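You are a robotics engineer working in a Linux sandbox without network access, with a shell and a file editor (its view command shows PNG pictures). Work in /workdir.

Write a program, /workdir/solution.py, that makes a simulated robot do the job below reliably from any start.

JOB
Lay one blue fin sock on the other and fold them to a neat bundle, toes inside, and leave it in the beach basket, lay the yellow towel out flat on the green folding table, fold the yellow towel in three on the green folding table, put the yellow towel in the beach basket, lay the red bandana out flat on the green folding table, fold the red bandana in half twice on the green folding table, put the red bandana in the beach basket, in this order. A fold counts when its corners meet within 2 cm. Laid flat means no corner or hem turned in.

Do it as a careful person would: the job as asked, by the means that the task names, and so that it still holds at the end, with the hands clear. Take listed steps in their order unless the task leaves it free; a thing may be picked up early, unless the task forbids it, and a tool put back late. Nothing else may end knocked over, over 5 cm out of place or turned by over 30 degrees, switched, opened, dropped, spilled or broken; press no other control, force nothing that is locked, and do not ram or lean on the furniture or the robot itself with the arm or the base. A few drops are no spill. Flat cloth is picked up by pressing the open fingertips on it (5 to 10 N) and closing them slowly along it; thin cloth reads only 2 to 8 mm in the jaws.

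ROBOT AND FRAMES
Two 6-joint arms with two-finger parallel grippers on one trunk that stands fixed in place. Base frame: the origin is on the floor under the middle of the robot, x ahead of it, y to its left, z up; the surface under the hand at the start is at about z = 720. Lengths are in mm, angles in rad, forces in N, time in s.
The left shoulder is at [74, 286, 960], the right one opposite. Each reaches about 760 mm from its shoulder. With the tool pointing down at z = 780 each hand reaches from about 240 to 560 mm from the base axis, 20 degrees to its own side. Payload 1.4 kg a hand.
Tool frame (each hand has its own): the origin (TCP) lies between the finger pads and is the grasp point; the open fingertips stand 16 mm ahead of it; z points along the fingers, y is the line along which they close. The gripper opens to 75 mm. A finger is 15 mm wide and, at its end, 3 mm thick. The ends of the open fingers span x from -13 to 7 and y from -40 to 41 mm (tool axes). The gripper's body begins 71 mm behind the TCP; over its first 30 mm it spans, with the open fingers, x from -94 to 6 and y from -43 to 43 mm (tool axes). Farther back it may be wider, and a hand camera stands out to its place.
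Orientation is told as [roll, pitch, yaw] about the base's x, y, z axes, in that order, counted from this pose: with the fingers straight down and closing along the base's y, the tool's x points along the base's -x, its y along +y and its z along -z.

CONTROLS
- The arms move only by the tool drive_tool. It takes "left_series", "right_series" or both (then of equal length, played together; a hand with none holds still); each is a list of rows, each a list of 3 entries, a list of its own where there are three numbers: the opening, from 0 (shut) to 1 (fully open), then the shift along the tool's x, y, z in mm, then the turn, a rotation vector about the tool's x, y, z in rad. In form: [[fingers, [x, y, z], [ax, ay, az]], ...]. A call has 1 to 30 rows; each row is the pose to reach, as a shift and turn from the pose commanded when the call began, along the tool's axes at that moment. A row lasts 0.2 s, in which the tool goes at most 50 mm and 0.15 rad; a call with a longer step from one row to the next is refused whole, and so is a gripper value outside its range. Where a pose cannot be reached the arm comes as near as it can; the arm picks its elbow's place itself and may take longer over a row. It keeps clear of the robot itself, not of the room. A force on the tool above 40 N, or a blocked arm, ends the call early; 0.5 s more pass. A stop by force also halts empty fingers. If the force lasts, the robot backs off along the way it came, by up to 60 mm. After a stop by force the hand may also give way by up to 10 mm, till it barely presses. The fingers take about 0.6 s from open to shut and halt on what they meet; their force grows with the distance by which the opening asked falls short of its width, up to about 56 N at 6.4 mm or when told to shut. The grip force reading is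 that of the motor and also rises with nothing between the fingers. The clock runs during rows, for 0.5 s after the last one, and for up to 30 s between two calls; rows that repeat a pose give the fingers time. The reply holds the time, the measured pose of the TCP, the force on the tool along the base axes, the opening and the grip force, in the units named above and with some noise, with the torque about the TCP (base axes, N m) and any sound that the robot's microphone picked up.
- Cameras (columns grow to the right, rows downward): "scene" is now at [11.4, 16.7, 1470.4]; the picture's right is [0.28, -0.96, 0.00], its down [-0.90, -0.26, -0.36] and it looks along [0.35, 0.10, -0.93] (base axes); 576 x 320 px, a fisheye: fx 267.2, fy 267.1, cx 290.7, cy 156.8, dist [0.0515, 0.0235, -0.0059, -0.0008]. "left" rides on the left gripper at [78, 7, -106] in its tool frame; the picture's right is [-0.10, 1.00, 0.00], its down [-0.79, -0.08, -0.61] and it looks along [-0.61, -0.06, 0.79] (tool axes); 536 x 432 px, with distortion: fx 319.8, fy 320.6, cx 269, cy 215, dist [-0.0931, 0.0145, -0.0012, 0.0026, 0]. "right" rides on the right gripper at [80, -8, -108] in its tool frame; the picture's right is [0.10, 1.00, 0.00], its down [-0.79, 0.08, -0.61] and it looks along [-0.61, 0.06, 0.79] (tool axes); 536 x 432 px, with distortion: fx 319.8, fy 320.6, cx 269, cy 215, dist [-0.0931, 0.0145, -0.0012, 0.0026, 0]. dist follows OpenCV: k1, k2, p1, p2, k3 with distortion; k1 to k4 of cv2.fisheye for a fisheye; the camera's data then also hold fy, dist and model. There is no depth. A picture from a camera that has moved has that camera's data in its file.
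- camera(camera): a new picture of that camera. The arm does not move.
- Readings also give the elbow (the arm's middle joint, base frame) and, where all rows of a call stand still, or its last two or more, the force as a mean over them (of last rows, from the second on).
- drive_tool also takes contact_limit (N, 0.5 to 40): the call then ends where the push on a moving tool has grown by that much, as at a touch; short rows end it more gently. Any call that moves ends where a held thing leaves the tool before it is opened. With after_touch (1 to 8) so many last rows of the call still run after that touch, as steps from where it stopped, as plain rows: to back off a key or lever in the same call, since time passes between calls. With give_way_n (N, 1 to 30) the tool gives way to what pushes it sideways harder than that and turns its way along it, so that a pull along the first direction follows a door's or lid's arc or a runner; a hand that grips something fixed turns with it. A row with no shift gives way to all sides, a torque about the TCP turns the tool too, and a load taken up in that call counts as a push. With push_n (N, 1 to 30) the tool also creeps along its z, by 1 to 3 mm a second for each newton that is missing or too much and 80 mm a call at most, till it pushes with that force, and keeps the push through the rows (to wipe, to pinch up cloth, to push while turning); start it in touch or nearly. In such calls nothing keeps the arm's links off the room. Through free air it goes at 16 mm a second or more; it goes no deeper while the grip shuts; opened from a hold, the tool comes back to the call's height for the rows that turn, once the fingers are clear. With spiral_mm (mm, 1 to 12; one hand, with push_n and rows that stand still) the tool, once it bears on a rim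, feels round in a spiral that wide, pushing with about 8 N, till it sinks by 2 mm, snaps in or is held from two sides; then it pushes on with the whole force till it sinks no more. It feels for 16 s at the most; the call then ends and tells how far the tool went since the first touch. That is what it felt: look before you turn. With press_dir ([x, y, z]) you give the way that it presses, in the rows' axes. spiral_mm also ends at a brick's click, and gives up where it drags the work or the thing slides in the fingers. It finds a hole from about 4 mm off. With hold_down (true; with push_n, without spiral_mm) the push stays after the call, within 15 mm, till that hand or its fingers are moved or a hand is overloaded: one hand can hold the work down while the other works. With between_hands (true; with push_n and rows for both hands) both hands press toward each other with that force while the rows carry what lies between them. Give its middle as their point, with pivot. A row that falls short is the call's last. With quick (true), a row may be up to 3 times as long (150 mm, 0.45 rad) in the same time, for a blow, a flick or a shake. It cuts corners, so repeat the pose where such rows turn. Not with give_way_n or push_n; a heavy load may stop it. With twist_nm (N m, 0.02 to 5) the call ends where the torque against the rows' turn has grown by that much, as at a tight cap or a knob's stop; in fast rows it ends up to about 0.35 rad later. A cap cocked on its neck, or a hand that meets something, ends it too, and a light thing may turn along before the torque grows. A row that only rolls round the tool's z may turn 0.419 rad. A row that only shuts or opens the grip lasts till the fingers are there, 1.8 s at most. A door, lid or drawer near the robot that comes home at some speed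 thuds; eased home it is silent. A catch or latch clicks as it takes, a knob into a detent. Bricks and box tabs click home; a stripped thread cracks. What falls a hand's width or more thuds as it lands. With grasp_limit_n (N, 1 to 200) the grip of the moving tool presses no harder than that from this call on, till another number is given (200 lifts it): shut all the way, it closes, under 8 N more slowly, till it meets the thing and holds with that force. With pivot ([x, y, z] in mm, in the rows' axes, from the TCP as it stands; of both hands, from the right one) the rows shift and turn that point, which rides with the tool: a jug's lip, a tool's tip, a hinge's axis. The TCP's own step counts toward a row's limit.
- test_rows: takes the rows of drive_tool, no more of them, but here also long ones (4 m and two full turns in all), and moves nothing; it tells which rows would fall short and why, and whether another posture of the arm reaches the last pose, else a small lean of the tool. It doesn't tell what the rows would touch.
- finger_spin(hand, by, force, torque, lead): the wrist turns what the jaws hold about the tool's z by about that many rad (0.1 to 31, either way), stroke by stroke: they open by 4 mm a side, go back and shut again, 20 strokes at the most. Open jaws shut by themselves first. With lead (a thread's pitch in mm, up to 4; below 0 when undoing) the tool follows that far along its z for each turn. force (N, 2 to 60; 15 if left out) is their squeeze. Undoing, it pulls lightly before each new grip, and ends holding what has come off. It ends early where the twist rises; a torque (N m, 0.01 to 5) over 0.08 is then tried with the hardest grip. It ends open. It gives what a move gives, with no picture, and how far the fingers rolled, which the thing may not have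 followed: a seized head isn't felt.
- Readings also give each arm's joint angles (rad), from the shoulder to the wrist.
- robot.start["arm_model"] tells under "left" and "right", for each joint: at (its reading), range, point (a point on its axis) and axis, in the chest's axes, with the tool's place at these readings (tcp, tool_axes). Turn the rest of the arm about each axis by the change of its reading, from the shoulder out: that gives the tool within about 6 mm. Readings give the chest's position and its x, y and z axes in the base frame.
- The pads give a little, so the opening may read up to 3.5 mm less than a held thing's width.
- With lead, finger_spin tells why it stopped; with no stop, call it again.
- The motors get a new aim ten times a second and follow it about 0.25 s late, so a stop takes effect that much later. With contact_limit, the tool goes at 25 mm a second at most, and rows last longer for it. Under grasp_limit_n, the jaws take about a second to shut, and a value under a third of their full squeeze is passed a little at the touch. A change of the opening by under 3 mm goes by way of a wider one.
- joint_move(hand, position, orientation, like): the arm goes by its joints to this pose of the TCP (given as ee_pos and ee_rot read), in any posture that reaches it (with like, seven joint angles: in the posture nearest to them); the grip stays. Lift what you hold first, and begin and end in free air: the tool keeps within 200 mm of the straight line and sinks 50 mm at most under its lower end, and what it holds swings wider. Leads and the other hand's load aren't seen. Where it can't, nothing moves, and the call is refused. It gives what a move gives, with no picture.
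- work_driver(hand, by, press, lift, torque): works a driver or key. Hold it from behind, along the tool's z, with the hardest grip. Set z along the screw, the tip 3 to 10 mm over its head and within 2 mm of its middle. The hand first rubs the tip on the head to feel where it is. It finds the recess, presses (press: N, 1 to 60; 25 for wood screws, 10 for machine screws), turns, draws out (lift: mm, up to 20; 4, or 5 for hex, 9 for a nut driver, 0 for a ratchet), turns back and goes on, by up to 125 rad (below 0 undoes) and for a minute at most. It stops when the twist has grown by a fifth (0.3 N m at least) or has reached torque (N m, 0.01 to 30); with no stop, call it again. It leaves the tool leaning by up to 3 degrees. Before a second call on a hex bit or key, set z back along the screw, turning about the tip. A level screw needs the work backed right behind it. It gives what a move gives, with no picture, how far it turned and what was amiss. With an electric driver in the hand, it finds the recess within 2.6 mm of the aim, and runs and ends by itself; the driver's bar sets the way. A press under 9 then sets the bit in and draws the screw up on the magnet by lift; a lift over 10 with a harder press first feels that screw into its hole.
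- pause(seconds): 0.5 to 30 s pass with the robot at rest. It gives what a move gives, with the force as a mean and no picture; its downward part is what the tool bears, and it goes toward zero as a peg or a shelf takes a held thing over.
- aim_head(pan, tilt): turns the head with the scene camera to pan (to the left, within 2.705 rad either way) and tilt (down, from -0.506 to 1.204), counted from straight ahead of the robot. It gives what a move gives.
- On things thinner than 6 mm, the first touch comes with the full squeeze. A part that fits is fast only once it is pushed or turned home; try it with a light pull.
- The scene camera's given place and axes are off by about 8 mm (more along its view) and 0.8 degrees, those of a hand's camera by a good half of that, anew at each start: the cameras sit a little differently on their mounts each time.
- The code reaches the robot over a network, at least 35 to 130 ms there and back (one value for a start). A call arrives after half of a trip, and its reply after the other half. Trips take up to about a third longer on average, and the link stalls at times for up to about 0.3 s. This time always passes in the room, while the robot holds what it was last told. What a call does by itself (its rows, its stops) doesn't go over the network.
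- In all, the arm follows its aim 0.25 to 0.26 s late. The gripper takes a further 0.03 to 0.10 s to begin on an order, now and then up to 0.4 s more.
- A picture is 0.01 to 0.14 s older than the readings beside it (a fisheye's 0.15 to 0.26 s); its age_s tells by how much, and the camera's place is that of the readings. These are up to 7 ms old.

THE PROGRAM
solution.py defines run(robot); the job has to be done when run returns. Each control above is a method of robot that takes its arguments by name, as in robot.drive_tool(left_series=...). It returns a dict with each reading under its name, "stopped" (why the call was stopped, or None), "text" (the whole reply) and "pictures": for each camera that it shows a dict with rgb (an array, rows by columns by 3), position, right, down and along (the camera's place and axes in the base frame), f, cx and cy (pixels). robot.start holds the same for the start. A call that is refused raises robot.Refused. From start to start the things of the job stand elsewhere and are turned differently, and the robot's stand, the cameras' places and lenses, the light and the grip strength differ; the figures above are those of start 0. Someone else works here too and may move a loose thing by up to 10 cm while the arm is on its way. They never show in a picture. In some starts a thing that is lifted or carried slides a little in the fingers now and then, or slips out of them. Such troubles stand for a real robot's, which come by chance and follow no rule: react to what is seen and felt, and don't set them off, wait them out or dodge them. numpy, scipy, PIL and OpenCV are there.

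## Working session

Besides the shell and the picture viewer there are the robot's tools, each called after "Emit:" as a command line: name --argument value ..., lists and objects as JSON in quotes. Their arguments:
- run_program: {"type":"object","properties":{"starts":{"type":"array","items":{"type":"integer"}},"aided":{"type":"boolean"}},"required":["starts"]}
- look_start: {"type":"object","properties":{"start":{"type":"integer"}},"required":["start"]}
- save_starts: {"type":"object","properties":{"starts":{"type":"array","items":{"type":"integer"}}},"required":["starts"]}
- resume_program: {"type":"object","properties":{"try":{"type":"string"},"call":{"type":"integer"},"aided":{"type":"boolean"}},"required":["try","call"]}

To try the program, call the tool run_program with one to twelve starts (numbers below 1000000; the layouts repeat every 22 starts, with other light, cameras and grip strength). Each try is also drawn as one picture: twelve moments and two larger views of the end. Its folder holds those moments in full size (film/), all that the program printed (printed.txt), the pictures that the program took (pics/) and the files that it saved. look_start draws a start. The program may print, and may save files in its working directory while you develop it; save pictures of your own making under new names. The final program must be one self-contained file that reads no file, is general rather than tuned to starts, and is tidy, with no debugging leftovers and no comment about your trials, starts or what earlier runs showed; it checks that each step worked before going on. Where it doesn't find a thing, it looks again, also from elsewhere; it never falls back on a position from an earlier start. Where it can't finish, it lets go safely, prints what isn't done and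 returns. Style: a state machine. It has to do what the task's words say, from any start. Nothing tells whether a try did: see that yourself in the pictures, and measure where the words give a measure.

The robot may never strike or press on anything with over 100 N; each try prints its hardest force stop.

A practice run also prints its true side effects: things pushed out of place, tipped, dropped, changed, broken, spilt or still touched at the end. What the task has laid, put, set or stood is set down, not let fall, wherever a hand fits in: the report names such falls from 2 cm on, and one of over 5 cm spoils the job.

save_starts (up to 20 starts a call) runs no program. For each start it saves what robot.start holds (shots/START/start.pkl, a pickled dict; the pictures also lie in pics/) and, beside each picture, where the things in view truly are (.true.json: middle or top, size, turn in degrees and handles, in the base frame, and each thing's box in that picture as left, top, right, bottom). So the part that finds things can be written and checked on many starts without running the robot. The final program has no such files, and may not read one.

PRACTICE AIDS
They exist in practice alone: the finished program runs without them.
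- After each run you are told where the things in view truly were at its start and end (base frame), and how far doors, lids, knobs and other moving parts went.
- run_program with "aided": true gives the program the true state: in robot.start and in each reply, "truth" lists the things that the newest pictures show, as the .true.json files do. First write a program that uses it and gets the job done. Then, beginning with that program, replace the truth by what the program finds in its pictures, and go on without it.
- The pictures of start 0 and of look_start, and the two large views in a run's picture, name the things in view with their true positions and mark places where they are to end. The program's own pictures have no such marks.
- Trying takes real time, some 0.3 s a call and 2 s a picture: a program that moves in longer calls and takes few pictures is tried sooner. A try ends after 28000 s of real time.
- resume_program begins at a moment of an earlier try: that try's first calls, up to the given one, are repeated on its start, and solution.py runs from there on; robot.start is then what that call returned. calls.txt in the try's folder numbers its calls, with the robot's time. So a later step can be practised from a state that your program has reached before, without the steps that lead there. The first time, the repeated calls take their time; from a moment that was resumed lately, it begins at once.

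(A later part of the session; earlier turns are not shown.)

```bash
cd /workdir && sed -n 270,520p src/i_spread.py | cut -c1-240; cat src/l_job.py
```

```text
        start, *xs = LONG_SWING if length > 440 else SWING
        self.both([at(440, max(0.75 * high, self.rig.pose("left")[Z] - TABLE_Z - 20)), at(start, high)],
                  speed=330, turn_rate=1.0, quick=True)
        marks = zip(xs, [high] * 3 + list(np.linspace(high - 25, max(0.2 * length, length - 270), 4)))
        self.rig.sweep(clear_path([at(*mark) for mark in marks], {hand: self.rig.pose(hand) for hand in HANDS}))
        self.both([at(end + 45, 25, 3.0), at(end, 8.0, 3.0)], speed=160)
        self.check_held(HANDS)

    def spread(self, grips, hoist, worths):
        """Hangs the cloth taut between both hands and lays it out, again if its loose corners do not land free and far off.

        A hem that was taken on the far side is laid down there again, since it would else land turned over.
        """
        rig, bench = self.rig, self.bench
        self.take(grips)
        rig.move(hoist, turn_rate=0.7)
        span = self.tauten(grips)
        length, tries, stretched = self.hanging_length(HANDS), 1, 0.0
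        note("taut", span, [(rig.arms[h].width, nearest(self.fabric.colour, rig.arms[h].tip())) for h in HANDS], "length", length, lowest(self.fabric.colour, rig), "flip", [int(g.spot.inward @ perp(grips["right"].spot.point - grips["left"].
        for held, hanging in (self.fabric.sides, self.fabric.sides[::-1]):
            if 0.8 * held < span < 1.04 * held and length > 0.8 * hanging:
                length, tries, stretched = min(length, hanging - 10), 3, hanging - 60
        away = tries > 1 and length < 440 and on_far_side(grips["left"].spot, grips["right"].spot)
        for attempt in range(tries):
            self.swing_out(grips, span, length, away)
            if attempt + 1 < tries:
                chart = bench.overview()
                sheets = [Sheet(patch, self.fabric) for patch in chart.patches(self.fabric.colour, 3000, bench.on_table(chart))]
                note("  lay", stretched, [(round(f, 2), round(c.point[0] - rig.pose("left")[X])) for c, f in sheets[0].corners]); show("held", chart, [], [], self.fabric.colour)  # dbg
                if sum(freedom > 0.5 and abs(corner.point[0] - rig.pose("left")[X]) > stretched - 15 * attempt
                       for sheet in sheets for corner, freedom in sheet.corners) >= 2:
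                    break
        self.remember([(rig.pose(hand)[:2], worths[grip.spot]) for hand, grip in grips.items()],
                      span > 0.92 * math.hypot(*self.fabric.sides))
        across = {hand: perp(direction(rig.pose(hand)[YAW])) for hand in HANDS}
        bench.smooth_out({hand: way * np.sign(way @ [1 if away else -1, SIDE[hand]]) for hand, way in across.items()}, sweep=30)

    def room_from_others(self):
        """How far each cell of the last chart lies from the other sheet."""
        other = self.chart.mask("red" if self.fabric is TOWEL else "yellow") & self.bench.on_table(self.chart)
        return self.chart.depth(~grown(shrunk(other, 4), 4))

    def rated_holds(self, sheet):
        """The sheet's holds, their worth amended by what the last handling showed."""
        room = self.room_from_others()
        holds = [hold for hold in sheet.holds() if self.bench.basket.inside(hold.point) < -45 and self.chart.at(room, hold.point) > 45]
        points = [hold for hold in holds if hold.spot.pointed]
        for place, worth in self.known:
            hold = min(points, key=lambda hold: dist(hold.point, place), default=None)
            if hold and dist(hold.point, place) < 90:
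                hold.worth = max(hold.worth, 0.6 * worth)
        for hold in holds:
            hold.worth *= 0.4**sum(dist(hold.point, place) < 45 for place in self.shunned)
        return holds

    def ranked_pairs(self, sheet, holds):
        pairs = []
        for pair in itertools.combinations(holds, 2):
            again = sum(any(dist(hold.point, place) < 65 for place in self.released) for hold in pair)
            novelty = (0.1, 1.0, 0.1) if self.diagonal else (1.0, 1.0, 0.4)
            kept = all(any(dist(hold.point, place) < 65 for place in self.presented) for hold in pair)
            pairs.append((sheet.promise(*pair) * self.chance.uniform(0.85, 1.15) * novelty[again] * (1 + 0.6 * kept), pair))
        least = 0.04 if self.released else 0.5
        return sorted((pair for pair in pairs if pair[0] > least), key=lambda pair: -pair[0])[:40]

    def plan_spread(self, first, second):
        for grips in itertools.islice(two_hand_grips(first, second, self.laying_finish), 3):
            try:
                return grips, self.plan_hoist(grips)
            except Setback:
                continue
        return None

    def improve(self, sheet):
        """Picks the cloth up by its most promising holds and lays it out anew, or first turns them to the hands."""
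        holds = self.rated_holds(sheet)
        pairs = self.ranked_pairs(sheet, holds)
        options = [(promise, pair, False) for promise, pair in pairs]
        if self.slides < 5 and sheet.openness() > 0.4:
            options += [(0.55 * promise, pair, True) for promise, pair in pairs[:4]]
        for promise, pair, slid in sorted(options, key=lambda option: -option[0]):
            spots = [hold.spot for hold in pair]
            if slid and self.present(sheet.patch, spots):
                return
            plan = None if slid else self.plan_spread(*spots)
            if plan:
                note("pair", promise, pairs[0][0], [round(float(h.worth), 2) for h in pair], [np.r_[g.pose[:2].round(), g.pose[3:5], g.turn] for g in plan[0].values()])  # dbg
                self.shunned += [hold.point for hold in pair]
                self.spread(*plan, {hold.spot: hold.worth for hold in pair})
                return
        for hold in sorted(holds, key=lambda hold: -hold.worth):
            grip = one_hand_grip(hold.spot)
            if grip:
                note("single", hold.worth, grip.hand, grip.pose[[0, 1, 3, 4]])  # dbg
                self.shunned.append(hold.point)
                self.trail(grip, hold.worth)
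                return
        raise Setback(f"the {self.fabric.name} lies out of reach")

    def touch_up(self, quad):
        """Strokes the slackest side out toward one of its ends; tells whether there was an end left to try."""
        side = quad.excess(self.fabric.sides[::-1]).argmin()
        choices = set(itertools.permutations((side, (side + 1) % 4))) - self.stroked
        for choice in sorted(choices, key=lambda choice: -quad.points[choice[0], 0]):
            self.stroked.add(choice)
            end, rest = (quad.corners[i].point + 55 * quad.corners[i].inward for i in choice)
            steps = np.outer((0, 25, 50, 75), unit(end - rest))
            if self.stroke(end - steps, unit(end - rest), rest + steps, self.fabric.thickness):
                return True
        return False

    def lay_out(self):
        """Touches the cloth up if it only has a wrinkle, else lays it anew, or finds it flat."""
        sheet = self.look()
        self.opened = sheet.openness() > 0.7
        if sheet.openness() > 0.8:
            quad, (warp, nick) = sheet.quad(), sheet.flaws()
            second, worst = np.sort(-quad.excess(self.fabric.sides[::-1]))[2:]
            if 14 < worst < 45 and second < 22 and nick < self.leeway + 4 and len(self.stroked) < 2 and self.touch_up(quad):
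                return AGAIN
            if warp < WARP_LEEWAY and nick <= self.leeway:
                self.way, self.slides = quad.way, 0
                return DONE
            self.leeway += 0.7 * (warp < WARP_LEEWAY)
        self.improve(sheet)
        return AGAIN

    def make_room(self):
        """Moves the heap of this cloth a step further out of the working space and off the way to the basket."""
        bench, heap = self.bench, self.find()[0]
        space, entry = Rect((480.0, bench.middle), 0.0, (800.0, 540.0)), bench.by_basket(100, -170)

        def clearance(points):
            return np.minimum(-space.inside(points), off_line(points, space.centre + [50, 0], entry) - 135)

        if (clearance(heap.cells()) < 0).mean() < 0.04 + 0.2 * bool(self.shunned):
            self.shunned = []
            return DONE
        places = self.chart.grid[::8, ::8].reshape(-1, 2)
        places = places[places[:, 0] > bench.near + 55]
        free = np.minimum.reduce([self.chart.at(self.room_from_others(), places), bench.table.inside(places), -bench.basket.inside(places)])
        places = places[free > 90]
        room = (np.minimum(clearance(places), 130) + 0.3 * np.minimum(-space.inside(places), 170)
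                + 0.2 * free[free > 90] - 0.05 * dist(places, heap.centre))
        reached = {hand: (abs(dist(places, ARM_BASE[hand]) - 410) < 180) & (places @ [1, SIDE[hand] / 4] > 275) for hand in HANDS}
        aim = places[np.argmax(np.where(reached["left"] | reached["right"], room, -math.inf))]
        inner = self.chart.grid[self.chart.depth(heap.mask) > 20][::23]
        for hand in sorted(HANDS, key=lambda hand: dist(places[reached[hand]], aim).min(initial=math.inf)):
            grips = (one_hand_grip(Bulk(point, (1, 0), math.pi), [hand]) for point in inner[np.argsort(dist(inner, heap.centre))])
            grip = next((grip for grip in grips if grip), None)
            if grip:
                own, room = places[reached[hand]], room[reached[hand]]
                end = own[dist(own, aim).argmin()]
                self.shift_heap(grip, own[np.argmax(room - 3 * abs(dist(own, end) - 90))], end)
                self.shunned = [end]
                return AGAIN
        raise Setback(f"the {self.fabric.name} lies out of reach")

    def shift_heap(self, grip, start, end, pad=8.0):
        """Lifts the cloth and lowers it into a heap that reaches from start to end."""
        hand = grip.hand
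        note("shift", hand, grip.pose[:2], start, end)  # dbg
        self.take({hand: grip}, pad=pad)
        held = self.rig.pose(hand)
        marks = [(held[:2], 120), (0.7 * held[:2] + 0.3 * start, 400), (start, 480), (start, 260), (end, 110), (end, 35)]
        self.rig.move({hand: [poise(hand, place, height, outward(hand, place) + held[YAW] - outward(hand, held))
                              for place, height in marks]})
        self.bench.release([hand], gap=45)

    # -- sliding

    def present(self, patch, spots):
        """Slides the cloth toward where both hands can take these two spots, if there is such a place."""
        first, second = (spot.point for spot in spots)
        abreast = wrap(math.pi / 2 - heading(first - second), math.pi)
        for turn in (abreast, abreast - math.copysign(math.pi, abreast)):
            ring, between = (turned(points - patch.centre, turn) for points in (patch.outline, (first + second) / 2))
            nearest_x = np.clip(600 - np.ptp(ring[:, 0]), self.bench.near + 50, 290)
            goal = np.array([nearest_x - ring[:, 0].min(), self.bench.middle - between[1]])
            if ((abs(turn) > 0.2 or dist(goal, patch.centre) > 25)
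                    and self.plan_spread(*(spot.carried(patch.centre, goal, turn) for spot in spots))):
                self.slides, self.presented = self.slides + 1, [first, second]
                self.slide(patch, goal, np.clip(turn, -1.6, 1.6))
                return True
        return False

    def course(self, patch, goal, turn):
        """The places and turns of the cloth's centre on its way to the goal, giving the basket a berth."""
        marks, aside = [(patch.centre, 0.0)], unit(self.bench.by_basket(0, 1) - self.bench.basket.centre)
        for done in np.linspace(0, 1, 9)[1:]:
            place = patch.centre + done * (goal - patch.centre)
            overlap = self.bench.basket.inside(place + turned(patch.outline - patch.centre, done * turn)).max()
            marks.append((place - max(0.0, overlap + 15) * aside, done * turn))
        return marks

    def plan_slide(self, patch, course):
        """The least rumpling with which two hands can press on the cloth and take it along, and their paths, if any."""
        chart, (goal, turn) = patch.chart, course[-1]
        cells, inner = (chart.grid[mask] - patch.centre for mask in (patch.mask, chart.depth(patch.mask) > 40))
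        if not len(inner):
            return math.inf, None
        rays = [direction(angle) for angle in np.arange(0, 2 * math.pi, math.pi / 8)]
        arms = np.unique([share * inner[np.argmax(inner @ ray - narrow * abs(inner @ perp(ray)))] // 8 * 8 + 4
                          for ray in rays for share, narrow in ((1.0, 0.0), (1.0, 3.0), (0.7, 3.0))], axis=0)
        options = []
        for hand in HANDS:
            paths = [(arm, [poise(hand, place + turned(arm, angle), self.fabric.thickness / 2, angle - turn / 2)
                            for place, angle in course]) for arm in arms]
            options.append([(arm, path, np.array([pose_balls(hand, pose) for pose in path])) for arm, path in paths
                            if all(map(upright, path))])
        flow = unit(turned(goal - patch.centre, -turn / 4) + turn * perp(cells[::37]))
        rated = [(rumpling(cells[::37], flow, left[0], right[0]), left, right) for left, right in itertools.product(*options)]
        for rumple, left, right in sorted(rated, key=lambda option: option[0]):
            if balls_gap(left[2], right[2]).min() > ARMS_APART + 8 * self.rig.clashes:
                return rumple, {hand: [altered(pose, gap=55) for pose in option[1]] for hand, option in zip(HANDS, (left, right))}
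        return math.inf, None

    def slide(self, patch, goal, turn):
        """Slides the lying cloth under the fingertips toward the goal, as far as it goes smoothly in one stroke."""
        best = (math.inf, None, None)
        for shift, twist, toll in ((1.0, 1.0, 1.0), (1.0, 0.55, 1.15), (0.5, 0.55, 1.25), (0.5, 0.3, 1.6), (1.0, 0.0, 4.0)):
            if best[0] > SMOOTH_SLIDE * toll:
                course = self.course(patch, patch.centre + shift * (goal - patch.centre), OVERTURN * twist * turn)
                rumple, paths = self.plan_slide(patch, course)
                note("  rumple", shift, twist, rumple, level=2)  # dbg
                best = min(best, (toll * max(rumple, SMOOTH_SLIDE), course, paths), key=lambda option: option[0])
        _, course, paths = best
        if not paths:
            raise Setback(f"the {self.fabric.name} cannot be slid from where it lies")
        goal, turn = course[-1][0], course[-1][1] / OVERTURN
        note("slide", patch.centre, goal, turn, round(best[0]), [np.r_[p[0][:2], p[-1][:2]].round() for p in paths.values()])  # dbg
        self.bench.slide(paths, self.fabric.thickness)
        self.rig.clashes = 0

        def moved(place):
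            return goal + turned(place - patch.centre, turn)

        for places in self.released, self.shunned, self.presented:
            places[:] = map(moved, places)
        self.known = [(moved(place), worth) for place, worth in self.known]
        self.way, self.stroked = turned(self.way, turn), set()
# ---------------------------------------------------------------- the job

class State:
    """A step of the job: what looks and acts, how often it may, and which step to go back to if its start is spoilt."""

    def __init__(self, name, act, turns, back=None):
        self.name, self.act, self.turns, self.back = name, act, turns, back or name


def sheet_states(sheet, folds):
    name = sheet.fabric.name
    lay_out = f"lay the {name} out flat"
    return [State(lay_out, sheet.lay_out, 40),
            *(State(f"fold the {name} {how}", functools.partial(sheet.fold, i), 20, lay_out) for i, how in enumerate(folds)),
            State(f"put the {name} in the basket", sheet.stow, 10, lay_out)]


def job_states(bench):
    socks, towel, bandana = SockHandler(bench), TowelHandler(bench), BandanaHandler(bench)
    return [State("find the table and the basket", bench.set_up, 3),
            State("lay one sock on the other", socks.stack, 10),
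            State("fold the toes in", lambda: socks.fold(0), 6),
            State("fold the cuffs over", lambda: socks.fold(1), 6),
            State("put the socks in the basket", socks.stow, 4),
            State("check the socks in the basket", socks.check_stowed, 4, "put the socks in the basket"),
            State("make room for the towel", bandana.make_room, 6),
            *sheet_states(towel, ["in three"]),
            *sheet_states(bandana, ["in half", "in half again"])]


def attempt(action):
    """Tells what an action tells, or None after a setback."""
    try:
        return action()
    except Setback as setback:
        print(f"Setback: {setback}")
        note("SETBACK", setback)  # dbg
        return None


def work_through(bench, states):
    """Runs the state machine, and returns the states that it did not get through."""
    names, index = [state.name for state in states], 0
    while index < len(states) and states[index].turns:
        state = states[index]
        state.turns -= 1
        outcome = attempt(state.act)
        if outcome != AGAIN: note("STATE", state.name, {0: "DONE", 2: "UNDONE", None: "setback"}[outcome])  # dbg
        if outcome is None:
            attempt(bench.let_go)
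        elif outcome == DONE:
            index += 1
        elif outcome == UNDONE:
            index = names.index(state.back)
    return names[index:]


def run(robot):
    bench = Bench(Rig(robot))
    left = work_through(bench, job_states(bench))
    attempt(bench.park)
    print("Not done: " + "; ".join(left) if left else "The job is done.")
```

```bash
cd /workdir && cat src/c_rig.py | cut -c1-220; sed -n 58,140p src/f_bench.py | cut -c1-200
```

```text
# ---------------------------------------------------------------- the robot

ROW_TIME = 0.2
HEAD_TILT = 1.1
# What shut jaws read at most when they caught nothing, and after a cloth has slipped out of them.
EMPTY, EMPTIED = 0.35, 1.45


class Slid(Setback):
    """A move was stopped because some cloth left the fingers, though they still hold some."""


def true_frame(hand, joints, errors):
    """The TCP and tool axes of an arm with these errors: six joint offsets (mrad), a base shift (mm)."""
    chain, axes = arm_frames(hand, joints + errors[:6] / 1000)
    return chain[4] + errors[6:], axes


class Arm:
    """What is known of one arm: its command, its readings and its calibration."""

    def __init__(self, hand, reply):
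        self.hand = hand
        self.errors = np.zeros(9)
        self.anchored, self.slipped = False, False
        self.read(reply)
        self.resync()

    def read(self, reply):
        q = np.array(reply[self.hand + "_joint angles"], float)[[0, 1, 3, 4, 5, 6]]
        q[4] = math.pi / 2 - q[4]
        self.joints = q * np.where([1, 0, 0, 0, 1, 1], -SIDE[self.hand], 1.0)
        self.width = float(reply[self.hand + "_width"])
        self.force = np.array(reply[self.hand + "_force"], float)

    def frame(self):
        """The true TCP and tool axes, as far as they are known."""
        return true_frame(self.hand, self.joints, self.errors)

    def tip(self):
        tcp, axes = self.frame()
        return tcp + axes @ TCP_TO_TIP

    def holds(self):
        return self.pose[GAP] < 1 and self.width > (EMPTIED if self.slipped else EMPTY)

    def resync(self, gap=None):
        """Takes the measured pose for the commanded one."""
        chain, axes = arm_frames(self.hand, self.joints)
        self.sent = chain[4], axes
        self.pose = np.array([*self.tip(), *tool_angles(self.frame()[1]), self.width if gap is None else gap])
        self.pose[YAW] = self.joints[0] + wrap(self.pose[YAW] - self.joints[0])

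    def joints_for(self, pose):
        return solve_arm(self.hand, pose - np.r_[self.errors[6:], np.zeros(4)])[0] - self.errors[:6] / 1000

    def command_for(self, pose):
        """The TCP and tool axes to command so that the hand truly takes this pose."""
        chain, axes = arm_frames(self.hand, self.joints_for(pose))
        return chain[4], axes

    def leaned_into_reach(self, pose):
        """The pose, turned and tilted as little as is needed to keep the arm off its limits."""
        pose, twist = altered(pose), self.joints_for(pose)[5]
        pose[YAW] += twist - np.clip(twist, -2.0, 2.0)
        for change in sorted(np.arange(-0.6, 1.2, 0.02), key=abs):
            trial = leaned(self.hand, pose, change)
            q = self.joints_for(trial)
            if q[2] > ELBOW_CRANK + 0.3 and abs(q[3]) < 1.5 and plate_gap(self.hand, q) > 8:
                return trial
        raise Setback(f"the {self.hand} arm cannot reach {np.round(pose[:3])}")

    def row_for(self, pose):
        (origin, start), (tcp, axes) = self.sent, self.command_for(pose)
        return [float(np.clip(pose[GAP], 0.0, JAW) / JAW), (start.T @ (tcp - origin)).tolist(),
                Rotation.from_matrix(start.T @ axes).as_rotvec().tolist()]


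def hand_view(view, hand, joints, errors, mount):
    """A hand camera's view, put where an arm with these errors really holds it."""
    (read, read_axes), (true, true_axes) = arm_frames(hand, joints), true_frame(hand, joints, errors)
    view = view.remounted(mount)
    turn = true_axes @ read_axes.T
    view.origin, view.axes = true + turn @ (view.origin - read[4]), turn @ view.axes
    return view


class Rig:
    """Moves the arms by poses of the base frame and takes calibrated pictures."""

    def __init__(self, robot):
        self.robot = robot
        self.arms = {hand: Arm(hand, robot.start) for hand in HANDS}
        self.mounts = {name: np.zeros(6) for name in ("scene",) + HANDS}
        self.table_colours = {name: np.array([90.0, 132.0, 112.0]) for name in self.mounts}
        self.pan, self.clashes, self.at_rest = None, 0, False

    def pose(self, hand):
        return self.arms[hand].pose.copy()

    def read(self, reply):
        for arm in self.arms.values():
            arm.read(reply)
        self.at_rest = False
        return reply

    def rest(self):
        """Lets the robot come to rest, since a picture taken straight after a move still shows it on its way."""
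        if not self.at_rest:
            self.read(self.robot.pause(seconds=0.5))
            self.at_rest = True

    def move(self, paths, speed=210.0, turn_rate=0.6, quick=False):
        """Takes the hands through their lists of poses together, starting and stopping gently."""
        if any(path is None or any(pose is None for pose in path) for path in paths.values()):
            raise Setback("a part of the way is out of reach")
        paths = {hand: np.atleast_2d(np.array(path, float)) for hand, path in paths.items()}
        legs = max(len(path) for path in paths.values())
        paths = {hand: np.vstack([self.pose(hand), path] + [path[-1]] * (legs - len(path)))
                 for hand, path in paths.items()}
        steps = np.array([np.diff(path, axis=0) for path in paths.values()])
        spans = np.maximum.reduce([np.linalg.norm(steps[..., :3], axis=-1) / speed,
                                   np.linalg.norm(steps[..., YAW:GAP], axis=-1) / turn_rate,
                                   abs(steps[..., GAP]) / min(speed, 110.0)]).max(0)
        clock = np.r_[0, np.cumsum(np.maximum(spans, 1e-3))]
        count = math.ceil(clock[-1] / ROW_TIME)
        limit = 3.0 if quick else 1.0
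        while True:
            pace = np.r_[0.5, np.ones(count - 1), 0.5] if count > 1 else np.ones(1)
            times = clock[-1] * np.cumsum(pace) / pace.sum()
            poses = {hand: [self.arms[hand].leaned_into_reach(np.array([np.interp(t, clock, c) for c in path.T]))
                            for t in times] for hand, path in paths.items()}
            excess = max(max(self.step_sizes(hand, poses[hand])) for hand in poses) / limit
            if excess < 1:
                break
            if count > 150:
                raise Setback("the way is not smooth enough to follow")
            count = math.ceil(count * min(excess, 1.5))
        for part in np.array_split(np.arange(len(times)), math.ceil(len(times) / 30)):
            try:
                self.play({hand: [poses[hand][i] for i in part] for hand in poses}, quick)
            except Slid:
                lags = sum(dist(np.array(poses[hand])[part, :3], self.pose(hand)[:3]) for hand in poses)
                rest = {hand: poses[hand][part[lags.argmin()]:] for hand in poses}
                return self.move(rest, speed, turn_rate, quick)

    def sweep(self, paths):
        """Takes the hands swiftly through their poses, one to a row wherever a row goes so far."""
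        steps = np.max([self.step_sizes(hand, path) for hand, path in paths.items()], axis=0)
        marks = np.concatenate([i + np.linspace(0, 1, math.ceil(step / 2.95) + 1)[1:] for i, step in enumerate(steps)])
        note("sweep", steps, level=2)  # dbg
        self.play({hand: list(np.transpose([np.interp(marks, range(len(path) + 1), column)
                                            for column in np.vstack([self.pose(hand), path]).T]))
                   for hand, path in paths.items()}, quick=True)

    def step_sizes(self, hand, poses):
        """The steps to and between these poses, as shares of what one row may take."""
        arm = self.arms[hand]
        frames = [arm.sent] + [arm.command_for(pose) for pose in poses]
        return [max(dist(a[0], b[0]) / 49.0, np.linalg.norm(cv2.Rodrigues(a[1].T @ b[1])[0]) / 0.14)
                for a, b in zip(frames, frames[1:])]

    def play(self, poses, quick=False):
        rows = {hand + "_series": [self.arms[hand].row_for(pose) for pose in poses[hand]] for hand in poses}
        try:
            reply = self.read(self.robot.drive_tool(**rows, **({"quick": True} if quick else {})))
        except self.robot.Refused as refusal:
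            raise Setback(f"a move was refused: {refusal}") from None
        trouble = reply["stopped"] or ("out of reach" if "out of reach" in reply["text"] else None)
        for hand, path in poses.items():
            arm = self.arms[hand]
            arm.pose, arm.sent = path[-1], arm.command_for(path[-1])
            if trouble:
                arm.resync(path[-1][GAP])
                arm.anchored = False
                arm.slipped |= "left the tool" in trouble and f"{hand} hand" in trouble
            arm.slipped &= path[-1][GAP] < 1
            note("   ", hand[0], np.round(path[-1], 2), "off", np.round(arm.tip() - path[-1][:3]), "F", arm.force, "w", arm.width, level=2)  # dbg
        self.clashes += "the other arm" in reply["text"]
        if trouble and "left the tool" in trouble and all(self.arms[hand].holds() for hand in poses):
            raise Slid("the cloth slid in the fingers")
        arrived = all(dist(self.arms[hand].tip(), path[-1][:3]) < 28 for hand, path in poses.items())
        if trouble and not (arrived and ("blocked" in trouble or "out of reach" in trouble)):
            raise Setback(f"a move fell short: {trouble}")

    def anchor(self, hand):
        """Commands the present pose outright, since rows only ever count from the last command."""
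        arm = self.arms[hand]
        if not arm.anchored:
            tcp, axes = arm.sent
            angles = Rotation.from_matrix(axes @ FINGERS_DOWN).as_euler("xyz")
            try:
                self.read(self.robot.joint_move(hand=hand, position=tcp.tolist(), orientation=angles.tolist()))
                arm.anchored = True
            except self.robot.Refused:
                arm.resync(arm.pose[GAP])
            note("anchor", hand, arm.anchored, arm.tip() - arm.pose[:3])  # dbg

    def snapshot(self, camera):
        """A picture with the camera's place as the robot tells it."""
        self.rest()
        view = View(self.robot.camera(camera=camera)["pictures"][camera])
        self.table_colours[camera] = view.balance(self.table_colours[camera])
        return view

    def look_from_head(self, pan=0.0):
        if pan != self.pan:
            self.read(self.robot.aim_head(pan=pan, tilt=HEAD_TILT))
            self.pan = pan
        view = self.snapshot("scene").remounted(self.mounts["scene"])
        layer = np.zeros(view.hidden.shape, np.uint8)
        for hand, arm in self.arms.items():
            balls = arm_balls(hand, arm.joints + arm.errors[:6] / 1000) + np.r_[arm.errors[6:], 0]
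            balls[:2, 3] += arm.width / 2
            for ball, (u, v) in zip(balls, view.pixels(balls[:, :3])):
                radius = 1.15 * view.focal[0] * min(ball[3], 46) / dist(ball[:3], view.origin)
                cv2.circle(layer, (int(u), int(v)), int(radius), 1, -1)
        front = np.linspace([PLATE_FRONT + 4, -412, 895], [PLATE_FRONT + 4, 412, 895], 12)
        plate = view.pixels(np.vstack([front, front[::-1] - [200, 0, 0]]))
        cv2.fillPoly(layer, [plate[plate[:, 0] > -1e3].astype(np.int32)], 1)
        view.hidden = layer > 0
        return view

    def look_from_hand(self, hand):
        arm = self.arms[hand]
        view = hand_view(self.snapshot(hand), hand, arm.joints, arm.errors, self.mounts[hand])
        view.hidden = gripper_mask(view, *arm.frame(), arm.width)
        return view


def gripper_mask(view, tcp, axes, width):
    """The pixels of a hand camera's picture that show its own gripper."""
    layer = np.zeros(view.hidden.shape, np.uint8)
    finger = np.array([[9, -2, 18], [9, 6, 18], [-14, -2, 16], [-14, 12, 8], [-75, -2, -70],
                       [-75, 42, -70], [-12, 42, -70], [-12, -2, -70]], float)
    solids = [(finger + [0, width / 2, 0]) * [1, side, 1] for side in (-1, 1)]
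    solids.append(np.array(list(itertools.product((-96, 6), (-56, 56), (-62, -75))), float))
    for solid in solids:
        corners = view.pixels(tcp + solid @ axes.T)
        cv2.fillConvexPoly(layer, cv2.convexHull(corners[corners[:, 0] > -1e3].astype(np.int32)), 1)
    plain = np.any([coloured(view.image, name) for name in ("green", "blue", "yellow", "red")], axis=0)
    plain = grown(shrunk(plain | (view.image.min(-1) > 0.95), 2), 2)
    return grown((grown(layer, 14) & ~plain) | shrunk(layer, 35), 2)
    best = (-1.0, None)
    shifts = np.arange(-20, 36, 2.0)
    for angle in guess.angle + np.radians(np.arange(-4, 4.1, 0.5)):
        axes = Rect(guess.centre, angle, guess.size).axes
        total, sides = 0.0, np.zeros((2, 2))
        for i, j in itertools.product(range(2), range(2)):
            offsets = (2 * j - 1) * (guess.size[i] / 2 + shifts)
            along = np.linspace(-0.4, 0.4, 60)[:, None] * guess.size[1 - i] * axes[1 - i]
            strength = chart.at(rim, guess.centre + offsets[:, None, None] * axes[i] + along).mean(1)
            total, sides[i, j] = total + strength.max(), offsets[strength.argmax()]
        if total > best[0]:
            best = total, Rect(guess.centre + sides.mean(1) @ axes, angle, sides[:, 1] - sides[:, 0])
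    return best


def matched_rim(chart, basket):
    """The basket moved to where its rim shows on a chart, if that is clearly elsewhere."""
    rim, best = np.float32(rim_lines(chart)), (-1.0, basket)
    reach = int(np.linalg.norm(basket.size) / 2 / chart.step) + 2
    for angle in basket.angle + np.radians(np.arange(-24, 24.1, 1.0)):
        stamp = np.zeros((2 * reach + 1,) * 2, np.float32)
        cv2.polylines(stamp, [np.int32(np.round(Rect((0, 0), angle, basket.size).corners() / chart.step + reach))], True, 1)
        _, score, _, cell = cv2.minMaxLoc(cv2.matchTemplate(rim, stamp / stamp.sum(), cv2.TM_CCORR))
        if score > best[0]:
            best = score, Rect(chart.low + chart.step * (np.array(cell) + reach), angle, basket.size)
    before = rim[abs(basket.inside(chart.grid)) < chart.step / 2].mean()
    note("basket", before * 100, best[0] * 100, best[1].centre - basket.centre, best[1].angle - basket.angle)  # dbg
    return best[1] if best[0] > max(0.015, 1.5 * before) else basket


class Bench:
    """The table, the basket, and the basic handgrips."""

    RIM_HEIGHT = 40.0

    def __init__(self, rig):
        self.rig = rig
        self.table = None
        self.basket = None

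    @property
    def near(self):
        """The x from which on things lie on the table and in view."""
        return max(self.table.corners()[0][0], 200.0)

    @property
    def middle(self):
        """The y of the middle of the working space."""
        return self.midway(275.0)

    @property
    def basket_hand(self):
        return "left" if self.basket.centre[1] > 0 else "right"

    def midway(self, room):
        """The y nearest to between the arms that leaves so much room toward the table's end and the basket."""
        right, left = self.table.corners()[[0, 2], 1]
        if self.basket_hand == "right":
            right = self.basket.corners()[:, 1].max()
        else:
            left = self.basket.corners()[:, 1].min()
        return float(np.clip(0.0, right + room, left - room))

    def by_basket(self, ahead, aside):
        """The place so far from the basket's middle, ahead and away from the robot's middle."""
        return self.basket.centre + np.array([ahead, aside * SIDE[self.basket_hand]]) @ self.basket.axes

    def over_rim(self, hand, pose):
        """The pose, raised as far as is needed to keep the gripper's body off the basket's rim."""
        if pose is None:
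            raise Setback("the basket is out of reach")
        balls = pose_balls(hand, pose)[1:len(TOOL_BALLS)]
        beside = abs(self.basket.inside(balls[:, :2]))
        lows = balls[:, 2] - np.sqrt(np.maximum((balls[:, 3] + 6)**2 - beside**2, 0))
        lowest_point = lows[beside < balls[:, 3] + 6].min(initial=math.inf)
        return altered(pose, rise=max(0.0, TABLE_Z + self.RIM_HEIGHT - lowest_point))

    # -- getting about

    def travel(self, goals, clearance=TRAVEL_HEIGHT):
        """Takes empty hands to these poses, over everything that lies on the table and clear of each other."""
        starts = {hand: self.rig.pose(hand) for hand in HANDS}
        for paths in plan_travel(starts, {**starts, **goals}, clearance):
```

```bash
cd /workdir && cat src/h_socks.py src/j_socks.py | cut -c1-220; cat dev/exp22.py dev/exp28.py dev/ed.py; cat dev/ev; cat dev/plan.txt
```

```text
# ---------------------------------------------------------------- socks: seeing

class Sock:
    """A flat sock: its outline, and two straight limbs that meet at the heel."""

    def __init__(self, patch):
        self.outline, self.centre, self.area = patch.outline, patch.centre, patch.area
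        cells = patch.chart.grid[patch.mask]
        axis = np.linalg.eigh(np.cov(cells.T))[1][:, 1]
        run = (cells - patch.centre) @ axis
        limbs = []
        for share in (run / run.max(), run / run.min()):
            way = axis * np.sign(share @ run)
            limb = cells[share > 0.1]
            for _ in range(3):
                back = (limb @ way).max() - limb @ way
                inner, outer = limb[(back > 90) & (back < 135)].mean(0), limb[(back > 15) & (back < 60)].mean(0)
                way = unit(outer - inner)
            back = (limb @ way).max() - limb @ way
            limbs.append(((back < 22).sum(), outer + way * ((limb - outer) @ way).max(), way))
        (_, self.toe, self.foot), (_, self.cuff, self.leg) = sorted(limbs, key=lambda limb: limb[0])
        self.ankle = cells[abs(run) < 12].mean(0)
        self.length = dist(self.toe, self.ankle) + dist(self.cuff, self.ankle)

    @staticmethod
    def shown_by(patch):
        """Whether a patch is long and narrow like one flat sock."""
        length = Rect.around(patch.outline).size.max()
        return length > 300 and 50 < patch.area / length < 100

    def moved(self, centre, turn=0.0):
        sock = copy.copy(self)
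        for name in ("outline", "centre", "toe", "ankle", "cuff"):
            setattr(sock, name, centre + turned(getattr(self, name) - self.centre, turn))
        sock.foot, sock.leg = turned(self.foot, turn), turned(self.leg, turn)
        return sock

    def matched(self, chart, gain):
        """This sock moved to where the cells under it add up to the greatest gain."""
        reach, best = int(0.3 * self.length / chart.step), (-math.inf, None)
        gain = np.pad(np.float32(gain)[::2, ::2], reach, constant_values=-0.5)
        for turn in np.radians(np.arange(-60, 60.1, 2.0)):
            stamp = np.zeros((2 * reach + 1,) * 2, np.float32)
            cv2.fillPoly(stamp, [np.int32(np.round(turned(self.outline - self.centre, turn) / (2 * chart.step) + reach))], 1)
            _, score, _, cell = cv2.minMaxLoc(cv2.matchTemplate(gain, stamp, cv2.TM_CCORR))
            if score > best[0]:
                best = score, self.moved(chart.low + 2 * chart.step * np.array(cell), turn)
        return best[1]

    def pair(self, chart, mask):
        """The two socks of this shape that together best fill the mask, whether they lie apart or overlap."""
        gain = np.where(mask, 1.0, -1.0 * chart.seen)
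        socks = [self.matched(chart, gain)]
        for _ in range(3):
            socks = [socks[-1], self.matched(chart, np.where(mask & chart.polygon(socks[-1].outline), 0.05, gain))]
        return socks

    def point(self, share):
        """The point of the middle line at this share of the way from toe to cuff."""
        marks = [0.0, dist(self.toe, self.ankle) / self.length, 1.0]
        return np.array([np.interp(share, marks, c) for c in np.transpose([self.toe, self.ankle, self.cuff])])

    def ends(self):
        """The spots at the toe and at the cuff."""
        return Spot(self.toe, -self.foot, 46.0, slack=0.6), Spot(self.cuff, -self.leg, 42.0, slack=0.6)
# ---------------------------------------------------------------- socks: handling

# The ways of a hand that carries a sock's end, and that folds it over: share of the stroke, and height.
FOLD_ARC = ((0.12, 30), (0.35, 55), (0.6, 55), (0.85, 28), (1.0, 8))
CARRY_ARC = ((0.0, 0.4), (0.25, 1.0), (0.8, 1.0), (1.0, 0.5), (1.0, 0.0))


def end_among(cells, like):
    """The tip of the strip of cloth that covers these cells about where that spot lies."""
    close = cells[dist(cells, like.point) < dist(cells, like.point).min() + 70]
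    tip = close[close @ like.inward < (close @ like.inward).min() + 35].mean(0)
    inward = unit(unit(cells[dist(cells, tip) < 90].mean(0) - tip) + like.inward)
    return Spot(tip + ((close - tip) @ inward).min() * inward, inward, like.depth, like.slack)
# Where the socks go: so far ahead of the basket's middle, and aside from it.
NOOK = (128.0, -66.0)


class SockHandler(Handler):
    """Pairs and folds the socks and puts them away."""

    def __init__(self, bench):
        super().__init__(bench, SOCKS)
        self.lower = None

    def lone_sock(self, mask):
        """One whole sock out of the mask, parted from the other where they merely touch."""
        chart = self.chart
        for waist in np.array([1, 12, 22, 30]) / chart.step:
            patches = [Patch(chart, grown(core, 1.2 * waist) & mask) for core in pieces(shrunk(mask, waist), 2000 / chart.step**2)]
            single = [patch for patch in patches if Sock.shown_by(patch)]
            if single:
                return Sock(max(single, key=lambda patch: patch.real.mean()))
        raise Setback("no sock lies flat by itself")

    def look(self):
        """Finds the sock that is to lie below, and tells those ends of the other that do not lie on it yet."""
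        patches = self.find()
        chart, mask = self.chart, np.any([patch.mask for patch in patches], axis=0)
        self.lower = self.lower or self.lone_sock(mask)
        upper, self.lower = sorted(self.lower.pair(chart, mask), key=lambda sock: sock.centre @ (self.lower.foot + self.lower.leg))
        beside = shrunk(mask & ~chart.polygon(self.lower.outline), 11 / chart.step)
        cells, astray = chart.grid[grown(beside, 11 / chart.step)], {}
        for index, end in enumerate(upper.ends()):
            if (dist(cells, end.point) < 75).sum() * chart.step**2 > 1000:
                astray[index] = end_among(cells, end)
        show("socks", chart, [upper.outline, self.lower.outline], [[s.point for s in astray.values()], [s.point + 40 * s.inward for s in astray.values()]], "blue")  # dbg
        note("SOCKS", [round(p.area) for p in patches], dist(upper.toe, self.lower.toe), dist(upper.cuff, self.lower.cuff), list(astray))  # dbg
        return astray

    def awkwardness(self, shift):
        """How hard it is to get at both ends of the lower sock once it is shifted so."""
        spots = [spot.shifted(shift) for spot in self.lower.ends()]
        grips = [one_hand_grip(spot) if spot.point[0] > self.bench.near + 20 else None for spot in spots]
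        return sum(100.0 if grip is None else grip.cost + max(0.0, 260 - grip.spot.point[0]) / 100
                   for grip in grips) + 0.6 * shift.any()

    def carry_end(self, spot, goal, height):
        """Takes a sock by the end at this spot, so high over the table, to lie as the goal does."""
        turn, plans = wrap(heading(goal.inward) - heading(spot.inward)), []
        for hand in HANDS:
            for cost, pose in spot.options(hand):
                start, end = spot.point + spot.depth * spot.inward, goal.point + (spot.depth - 6) * goal.inward
                path = [poise(hand, start + share * (end - start) + 0.35 * up**2 * (height - 15) * goal.inward, 14 + up * height,
                              pose[YAW] + share * turn, lean_of(pose)) for share, up in CARRY_ARC]
                if all(step is not None for step in path):
                    strain = max(abs(path[-1][YAW] - pose[YAW] - turn), dist(lean_of(path[-1]), 0))
                    plans.append((Grip(hand, spot, pose, cost + strain), path))
        if not plans:
            raise Setback("the socks lie out of reach")
        grip, path = min(plans, key=lambda plan: plan[0].cost)
        self.take({grip.hand: grip}, 1.0)
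        self.rig.move({grip.hand: path}, speed=130)
        self.check_held([grip.hand])
        self.bench.smooth_out({grip.hand: -goal.inward}, sweep=25)

    def stack(self):
        """Draws the lower sock into reach if need be, else lays the other's cuff on its cuff, else toe on toe."""
        astray = self.look()
        if not astray:
            return DONE
        cuff = self.lower.ends()[1]
        shift = min((run * unit(cuff.point - self.lower.centre) for run in range(0, 240, 30)), key=self.awkwardness)
        if shift.any() and len(astray) == 2:
            self.carry_end(cuff, cuff.shifted(shift), 0.0)
        else:
            self.carry_end(astray[max(astray)], self.lower.ends()[max(astray)], 120.0)
        return AGAIN

    def turn_over(self, spot, target, level):
        """Folds the end at this spot over, so that its tip comes to lie at the target, on cloth this high."""
        way = unit(target - spot.point)
        turn = 2 * wrap(heading(way) - heading(spot.inward))
        onward = turned(spot.inward, turn)
        grip = one_hand_grip(spot)
        if grip is None:
            raise Setback("the socks lie out of reach")
        hand = grip.hand
        self.take({hand: grip}, 0.7, dip=0.07)
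        pose = self.rig.pose(hand)
        stroke = target - (spot.depth - 10) * onward - pose[:2]
        self.rig.move({hand: [poise(hand, pose[:2] + share * stroke, level + rise, pose[YAW] + share * turn,
                                    (1 - share) * lean_of(pose)) for share, rise in FOLD_ARC]}, speed=110)
        self.check_held([hand])
        self.bench.smooth_out({hand: onward}, sweep=20)
        shots(self.rig, [hand])  # dbg

    def fold(self, index):
        """Folds one more toe (index 0) or cuff (1) over the pair's middle third, if one still sticks out."""
        patch, end = self.find()[0], self.lower.ends()[index]
        share, level = ((0.64, 16.0), (0.33, 22.0))[index]
        target, cells = self.lower.point(share), patch.cells()
        out = cells[dist(cells, end.point) < dist(cells, target) - 100]
        show("sockfold", self.chart, [self.lower.outline], [[target], out[::40]], "blue"); note("SOCKFOLD", index, patch.area, len(out) * 4, Rect.around(patch.outline).size.round(), true_local("blue", patch.centre, self.
        if len(out) * self.chart.step**2 < 1200:
            return DONE
        self.turn_over(end_among(out, end), target, level)
        return AGAIN

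    def stow(self):
        """Grips the bundle and sets it down in the basket."""
        bench, rig, hand = self.bench, self.rig, self.bench.basket_hand
        patch, axis = self.find()[0], unit(self.lower.point(0.67) - self.lower.point(0.33))
        grip = one_hand_grip(Bulk(patch.centre, axis, 0.8), [hand])
        if grip is None:
            raise Setback("the socks lie out of reach")
        self.take({hand: grip}, pad=8.0)
        held = rig.pose(hand)
        rig.move({hand: [poise(hand, place, 170, held[YAW]) for place in (held[:2], bench.by_basket(*NOOK))]}, speed=150)
        bench.track_basket()
        place, offset = bench.by_basket(*NOOK), held[:2] - patch.centre
        rig.move({hand: [bench.over_rim(hand, poise(hand, place + share * offset, height, held[YAW]))
                         for share, height in ((-1.0, 130), (0.0, 70), (1.0, 18))]}, speed=110)
        self.check_held([hand])
        bench.release([hand], gap=45)
        return DONE

    def check_stowed(self):
        bench = self.bench
        patches = bench.look_into_basket(self.fabric.colour, NOOK[0] / 2)
        if patches: show("insock", patches[0].chart, [bench.basket.corners(), patches[0].outline], [], "blue"); note("IN", patches[0].area, Rect.around(patches[0].outline).size.round(), true_local("blue", bench.basket.ce
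        return DONE if patches and (bench.basket.inside(patches[0].cells()) > -15).mean() > 0.8 else UNDONE
PLAN=eval(open('/workdir/dev/plan.txt').read())
def experiment(robot):
    V.update(trials=[],real=2400,do='STB'); V.update(PLAN.get('all',{})); V.update(PLAN.get(START,{})); open('variant.txt','w').write(str(PLAN.get(START,'')))
    b=setup(robot); S=job_states(b); st=[]
    if 'S' in V['do']: st+=S[1:6]
    else:
        for i in range(4):
            try: P=Handler(b,SOCKS).find()
            except Setback: break
            for p in P:
                c=p.chart.grid[p.chart.depth(p.mask)>25]; c=c[c[:,0]<590]; toss(b,c[dist(c,p.centre).argmin()],b.by_basket(*(NOOK if dist(b.by_basket(130,70),ARM_BASE[b.basket_hand])>640 else (130,70))))
            if len(P)==2: break
    if 'T' in V['do']: st+=S[6:10]
    if 'B' in V['do']:
        if 'T' not in V['do']:
            def away():
                p=Handler(b,TOWEL).find()[0]; h=OTHER[b.basket_hand]; s=SheetHandler(b,TOWEL)
                if abs(p.outline[:,1]-b.middle).min()<285: e=np.array([300,SIDE[h]*min(450,(SIDE[h]*b.table.corners()[:,1]).max()-70)]); s.shift_heap(one_hand_grip(Bulk(p.centre,(1,0),3),[h]),e+[90,0],e)
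                return DONE
            st+=[State('away',away,2)]
        st+=S[10:]
    note('LEFT',work_through(b,st))
    while len(V['do'])==1:
        sp=st[-1].act.__self__; sp.set_down=False; attempt(sp.stow); S=job_states(b); st=S[6:10] if V['do']=='T' else S[10:]
        note('LEFT',work_through(b,st))
    b.park()
def experiment(robot):
    V.update(popq()); b=setup(robot); S=job_states(b); sp=S[10].act.__self__; sp.way=direction(V.get('way',0))
    work_through(b,S[V['k']:]); shots(b.rig,[b.basket_hand]); flush()
def sub(f,*pairs):
    s=open(f).read()
    for a,b in zip(pairs[::2],pairs[1::2]):
        assert s.count(a)>=1,(f,a); s=s.replace(a,b)
    open(f,'w').write(s)

def cut(f,a,b,new):
    s=open(f).read(); i=s.index(a); j=s.index(b,i) if b else len(s); open(f,'w').write(s[:i]+new+s[j:])
#!/bin/sh
# ev RUN start regex
grep -E "$3" /workdir/runs/$1_start$2/${F:-log}.txt | W=${W:-170} /workdir/dev/lg | sed -E 's/ [0-9]+s\]/]/; s/bandana //; s/\.00//g'
{'all':dict(real=4500,do='TB',shots=0),35:dict(do='STB'),2:dict(do='STB'),39:dict(do='STB'),23:dict(do='STB')}
```

```bash
cd /workdir && cat dev/build.py; ls dev; cat dev/debug.py 2>/dev/null | cut -c1-260; cat dev/exp33.py | cut -c1-260; cat dev/fs.py | cut -c1-200
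```

```text
"""build.py [exp file] -> solution.py with debugging (and dev/prog.py);  build.py final -> clean solution.py"""
import sys, glob, re
src = '\n\n'.join(open(f).read().rstrip('\n') + '\n' for f in sorted(glob.glob('/workdir/src/*.py')))
open('/workdir/dev/prog.py', 'w').write(src)
if len(sys.argv) > 1:
    if sys.argv[1] == 'final':
        out = ''.join(l for l in src.splitlines(True) if not l.rstrip().endswith('# dbg'))
    else:
        out = "import os\nos.environ['OMP_NUM_THREADS']=os.environ['OPENBLAS_NUM_THREADS']='1'\nimport sys; sys.path.insert(0,'/workdir/dev')\n" + src + '\n\n' + open('/workdir/dev/common.py').read() + open(sys.argv[1]).read()
    compile(out, 'solution.py', 'exec'); open('/workdir/solution.py', 'w').write(out)
__pycache__
beh.py
build.py
cache
cam.py
common.py
core.py
crop.py
debug.py
ed.py
ev
exp1.py
exp10.py
exp11.py
exp12.py
exp13.py
exp14.py
exp15.py
exp16.py
exp17.py
exp18.py
exp19.py
exp2.py
exp20.py
exp21.py
exp22.py
exp23.py
exp24.py
exp25.py
exp26.py
exp27.py
exp28.py
exp29.py
exp3.py
exp30.py
exp31.py
exp32.py
exp33.py
exp4.py
exp5.py
exp6.py
exp7.py
exp8.py
exp9.py
fake.py
fs.py
last
lays.py
lg
mp.py
off.py
pk.py
plan.txt
pp.py
probe1.py
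probe2.py
prog.py
queue.txt
rows.py
seq.py
sheet.py
show.py
socks.py
sp
tips.py
tw
"""development aids: log file, annotated pictures, robot proxy"""
import os, time, pickle, numpy as np, cv2
np.set_printoptions(suppress=True, precision=2, linewidth=220)
S = dict(n=0, t=0.0, truth={}, k=0, live=False, t0=time.time(), log=[], quiet=False)
def note(*a, level=1):
    line = '[%d %.0fs] ' % (S['n'], S['t']) + ' '.join(('%.2f' % x) if isinstance(x, (float, np.floating)) else str(x).replace('\n', '') for x in a)
    if not S['live']:
        if level < 2 and not S['quiet']: print(line)
        return
    open('full.txt', 'a').write(line + '\n')
    if level < 2: open('log.txt', 'a').write(line + '\n')
COL = [(255, 0, 255), (255, 255, 0), (0, 140, 255), (255, 255, 255), (0, 0, 0), (0, 255, 0)]
def draw(chart, lines=(), points=(), size=None, text=''):
    im = (chart.image * 130).clip(0, 255).astype('u1')[..., ::-1].copy()
    im[~chart.seen] = im[~chart.seen] // 2 + np.array([50, 0, 50], 'u1')
    k = chart.step if size is None else size / max(im.shape[:2])
    im = cv2.resize(im, None, fx=k, fy=k, interpolation=cv2.INTER_LINEAR)
    P = lambda p: np.round((chart.cells(np.asarray(p, float)[..., :2]) + 0.5) * k - 0.5).astype(np.int32)
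    for i, l in enumerate(lines):
        if l is not None and len(l): cv2.polylines(im, [P(l)], True, COL[i % 6], 1)
    for i, p in enumerate(points):
        if p is not None and len(p):
            for q in np.atleast_2d(p): cv2.circle(im, tuple(int(v) for v in P(q)), 3, COL[i % 6], -1)
    im = np.ascontiguousarray(im.transpose(1, 0, 2)[::-1, ::-1])
    cv2.putText(im, text, (3, 16), 0, 0.55, (255, 255, 255), 1, cv2.LINE_AA)
    return im
def own(name):
    t = truth(name)
    return np.array(t[0]['own_corners']) if t else np.zeros((0, 3))
def nearest(name, p):
    c = own(name)
    if not len(c): return None
    d = np.linalg.norm(c - p, axis=1); return '#%d:%.0f' % (d.argmin(), d.min())
def lowest(name, rig):
    c = own(name)
    return round(max(a.tip()[2] for a in rig.arms.values()) - c[:, 2].min()) if len(c) else None
def show(name, chart, lines=(), points=(), colour=None):
    points = list(points) + [None] * (2 - len(points)) + [own(colour)]
    if not S['live']:
        S['last'] = draw(chart, lines, points, text=name); return
    os.makedirs('dbg', exist_ok=True); S['k'] += 1
    cv2.imwrite('dbg/%03d_%04d_%s.jpg' % (S['k'], S['n'], name.replace(' ', '_')), draw(chart, lines, points, text='%d %s' % (S['n'], name)))
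def truth(name):
    return S['truth'].get(name)
class Proxy:
    def __init__(self, robot, n=0):
        self.r = robot; self.start = robot.start; self.Refused = robot.Refused; S['live'] = True; S['n'] = n; self.last = robot.start
        self.eat(robot.start)
    def eat(self, r):
        if 'time' in r: S['t'] = r['time']; self.last = r
        T = {}
        for t in r.get('truth', []) or []:
            if 'own_corners' in t: T.setdefault(t['name'].split()[0], []).append(t)
        S['truth'].update(T)
    def __getattr__(self, name):
        def f(**kw):
            if time.time() - S['t0'] > V.get('real', 1e9) or os.path.exists('/workdir/dev/STOP'): raise TimeoutError('out of real time')
            r = getattr(self.r, name)(**kw); S['n'] += 1; self.eat(r)
            if r.get('stopped'): note('STOPPED', r['stopped'])
            if name == 'camera':
                os.makedirs('meta', exist_ok=True)
                c = kw['camera']
                pickle.dump(dict(camera=c, picture=r['pictures'][c], truth=r.get('truth'),
                                 reply={k: v for k, v in self.last.items() if k not in ('pictures', 'text', 'truth')}), open('meta/%04d.pkl' % S['n'], 'wb'))
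            else:
                extra = [l for l in r['text'].split('\n') if not l.startswith(('left_', 'right_', 'chest', 'head', 'time', 'stop', 'left joints allow', 'right joints allow'))]
                if extra: note('TEXT', extra)
            return r
        return f
V={}
PICS=[]
def shots(rig,hs=('left','right')):
    if V.get('shots'):
        for h in hs: PICS.append(rig.snapshot(h).rgb[20:330,60:480])
def true_state(colour, points=None):
    t = truth(colour)
    if not t: return ''
    C = np.array(t[0]['own_corners']); s = 'T open %.2f top %d sides %s z %s' % (t[0]['lies_open'], t[0]['top_z'] - 720, np.linalg.norm((C - np.roll(C, 1, 0))[:, :2], axis=1).round(), (C[:, 2] - 720).round())
    if points is not None and t[0]['lies_open'] > 0.9: s += ' in %s' % np.linalg.norm(np.array(points)[:, None] - C[:, :2], axis=-1).min(1).round()
    return s
def true_local(colour, origin, way):
    t = truth(colour)
    if not t: return ''
    C = np.vstack([k['own_corners'] for k in t]); A = np.array([way, [-way[1], way[0]]])
    return 'T %s top %d' % (np.column_stack([(C[:, :2] - origin) @ A.T, C[:, 2] - 720]).round().astype(int).tolist(), max(k['top_z'] for k in t) - 720)
def experiment(robot):
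    V.update(popq()); b=Bench(Rig(robot)); rig=b.rig
    rig.mounts,E,b.table,b.basket=pickle.load(open(f'/workdir/dev/cache/{START}.pkl','rb')); b.table=Rect(*b.table); b.basket=Rect(*b.basket)
    for h,a in rig.arms.items(): a.errors=E[h]; a.resync()
    h,o='right','left'
    def rep(t): shots(rig,[h]); note(t,rig.arms[h].tip().round(),rig.arms[h].width,rig.arms[h].force,true_state('yellow')[:24])
    rep('start')
    P={k:rig.pose(k) for k in HANDS}
    rig.arms[o].pose[GAP]=0
    def go(y,yaw,lean,z=200,zo=200):
        a=altered(poise(h,(400,-y),z,yaw,(0,lean)),gap=60); c=poise(o,(400,y),zo,-1.5,(0,-0.3))
        try: rig.move({h:a,o:c},speed=120)
        except Setback as e: note(e)
    go(110,1.57,0.5); shots(rig)
    for yaw,lean,z,zo in ((0.0,0,200,200),(0.8,0.5,200,200),(1.57,0.9,280,160),(2.3,0.3,200,200),(1.57,0,120,280)):
        go(100,yaw,lean,z,zo); shots(rig,[o]); go(185-0.1*abs(z-zo),yaw,lean,z,zo); rep(('pull',yaw,lean)); go(100,yaw,lean,z,zo)
    flush()
import sys,re,glob,numpy as np
def T(l):
    s=l.split(' T ')[1].split('top')[0].replace('np.float64','')
    return np.array([float(x) for x in re.findall(r'-?\d+\.?\d*',s)]).reshape(-1,3)
def sides(l): return [int(float(x)) for x in re.findall(r'-?\d+\.?\d*',re.findall(r'\[([^\]]*)\]',l)[2])]
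out={0:[],1:[]}
for r in sys.argv[1:]:
  for f in sorted(glob.glob(f'/workdir/runs/{r}_*/log.txt')):
    q=None;k=None;F=None;p=[]
    for l in open(f):
        if '] QUAD' in l and ' T ' in l:
            if F is not None:
                A,B=T(q),T(l); mv=np.argsort(A[:,0])[:2]; st=np.argsort(A[:,0])[2:]
                if k==0:
                    mv=mv[np.argsort(A[mv,1])]; st=st[np.argsort(A[st,1])]; sg=np.array([[1,1,1],[1,-1,1]]); d=lambda X:((X[mv]-X[st])*sg).astype(int).tolist()
                else:
                    sg=np.array([1,1 if A[st,1].mean()<100 else -1,1]); lo=st[F[st,2].argmin()]; o=[i for i in st if i!=lo]+list(mv); d=lambda X:((X[o]-X[lo])*sg).astype(int).tolist()
                out[k].append(f"{f.split('/')[-2][1:].replace('_start','/')}@{q[1:].split()[0]} p{len(p)} bot {(F-A)[st,0].astype(int).tolist()} {d(F)} > {d(B)} {sides(l)}".replace(',',''))
            q=l;F=None
        elif '] fold ' in l: k=int(l.split('fold ')[1][0]); p=[]
        elif 'PINCH' in l: p.append(l)
        elif 'FOLDED' in l: F=T(l)
for k in out: print('fold',k); print('\n'.join(out[k]))
```

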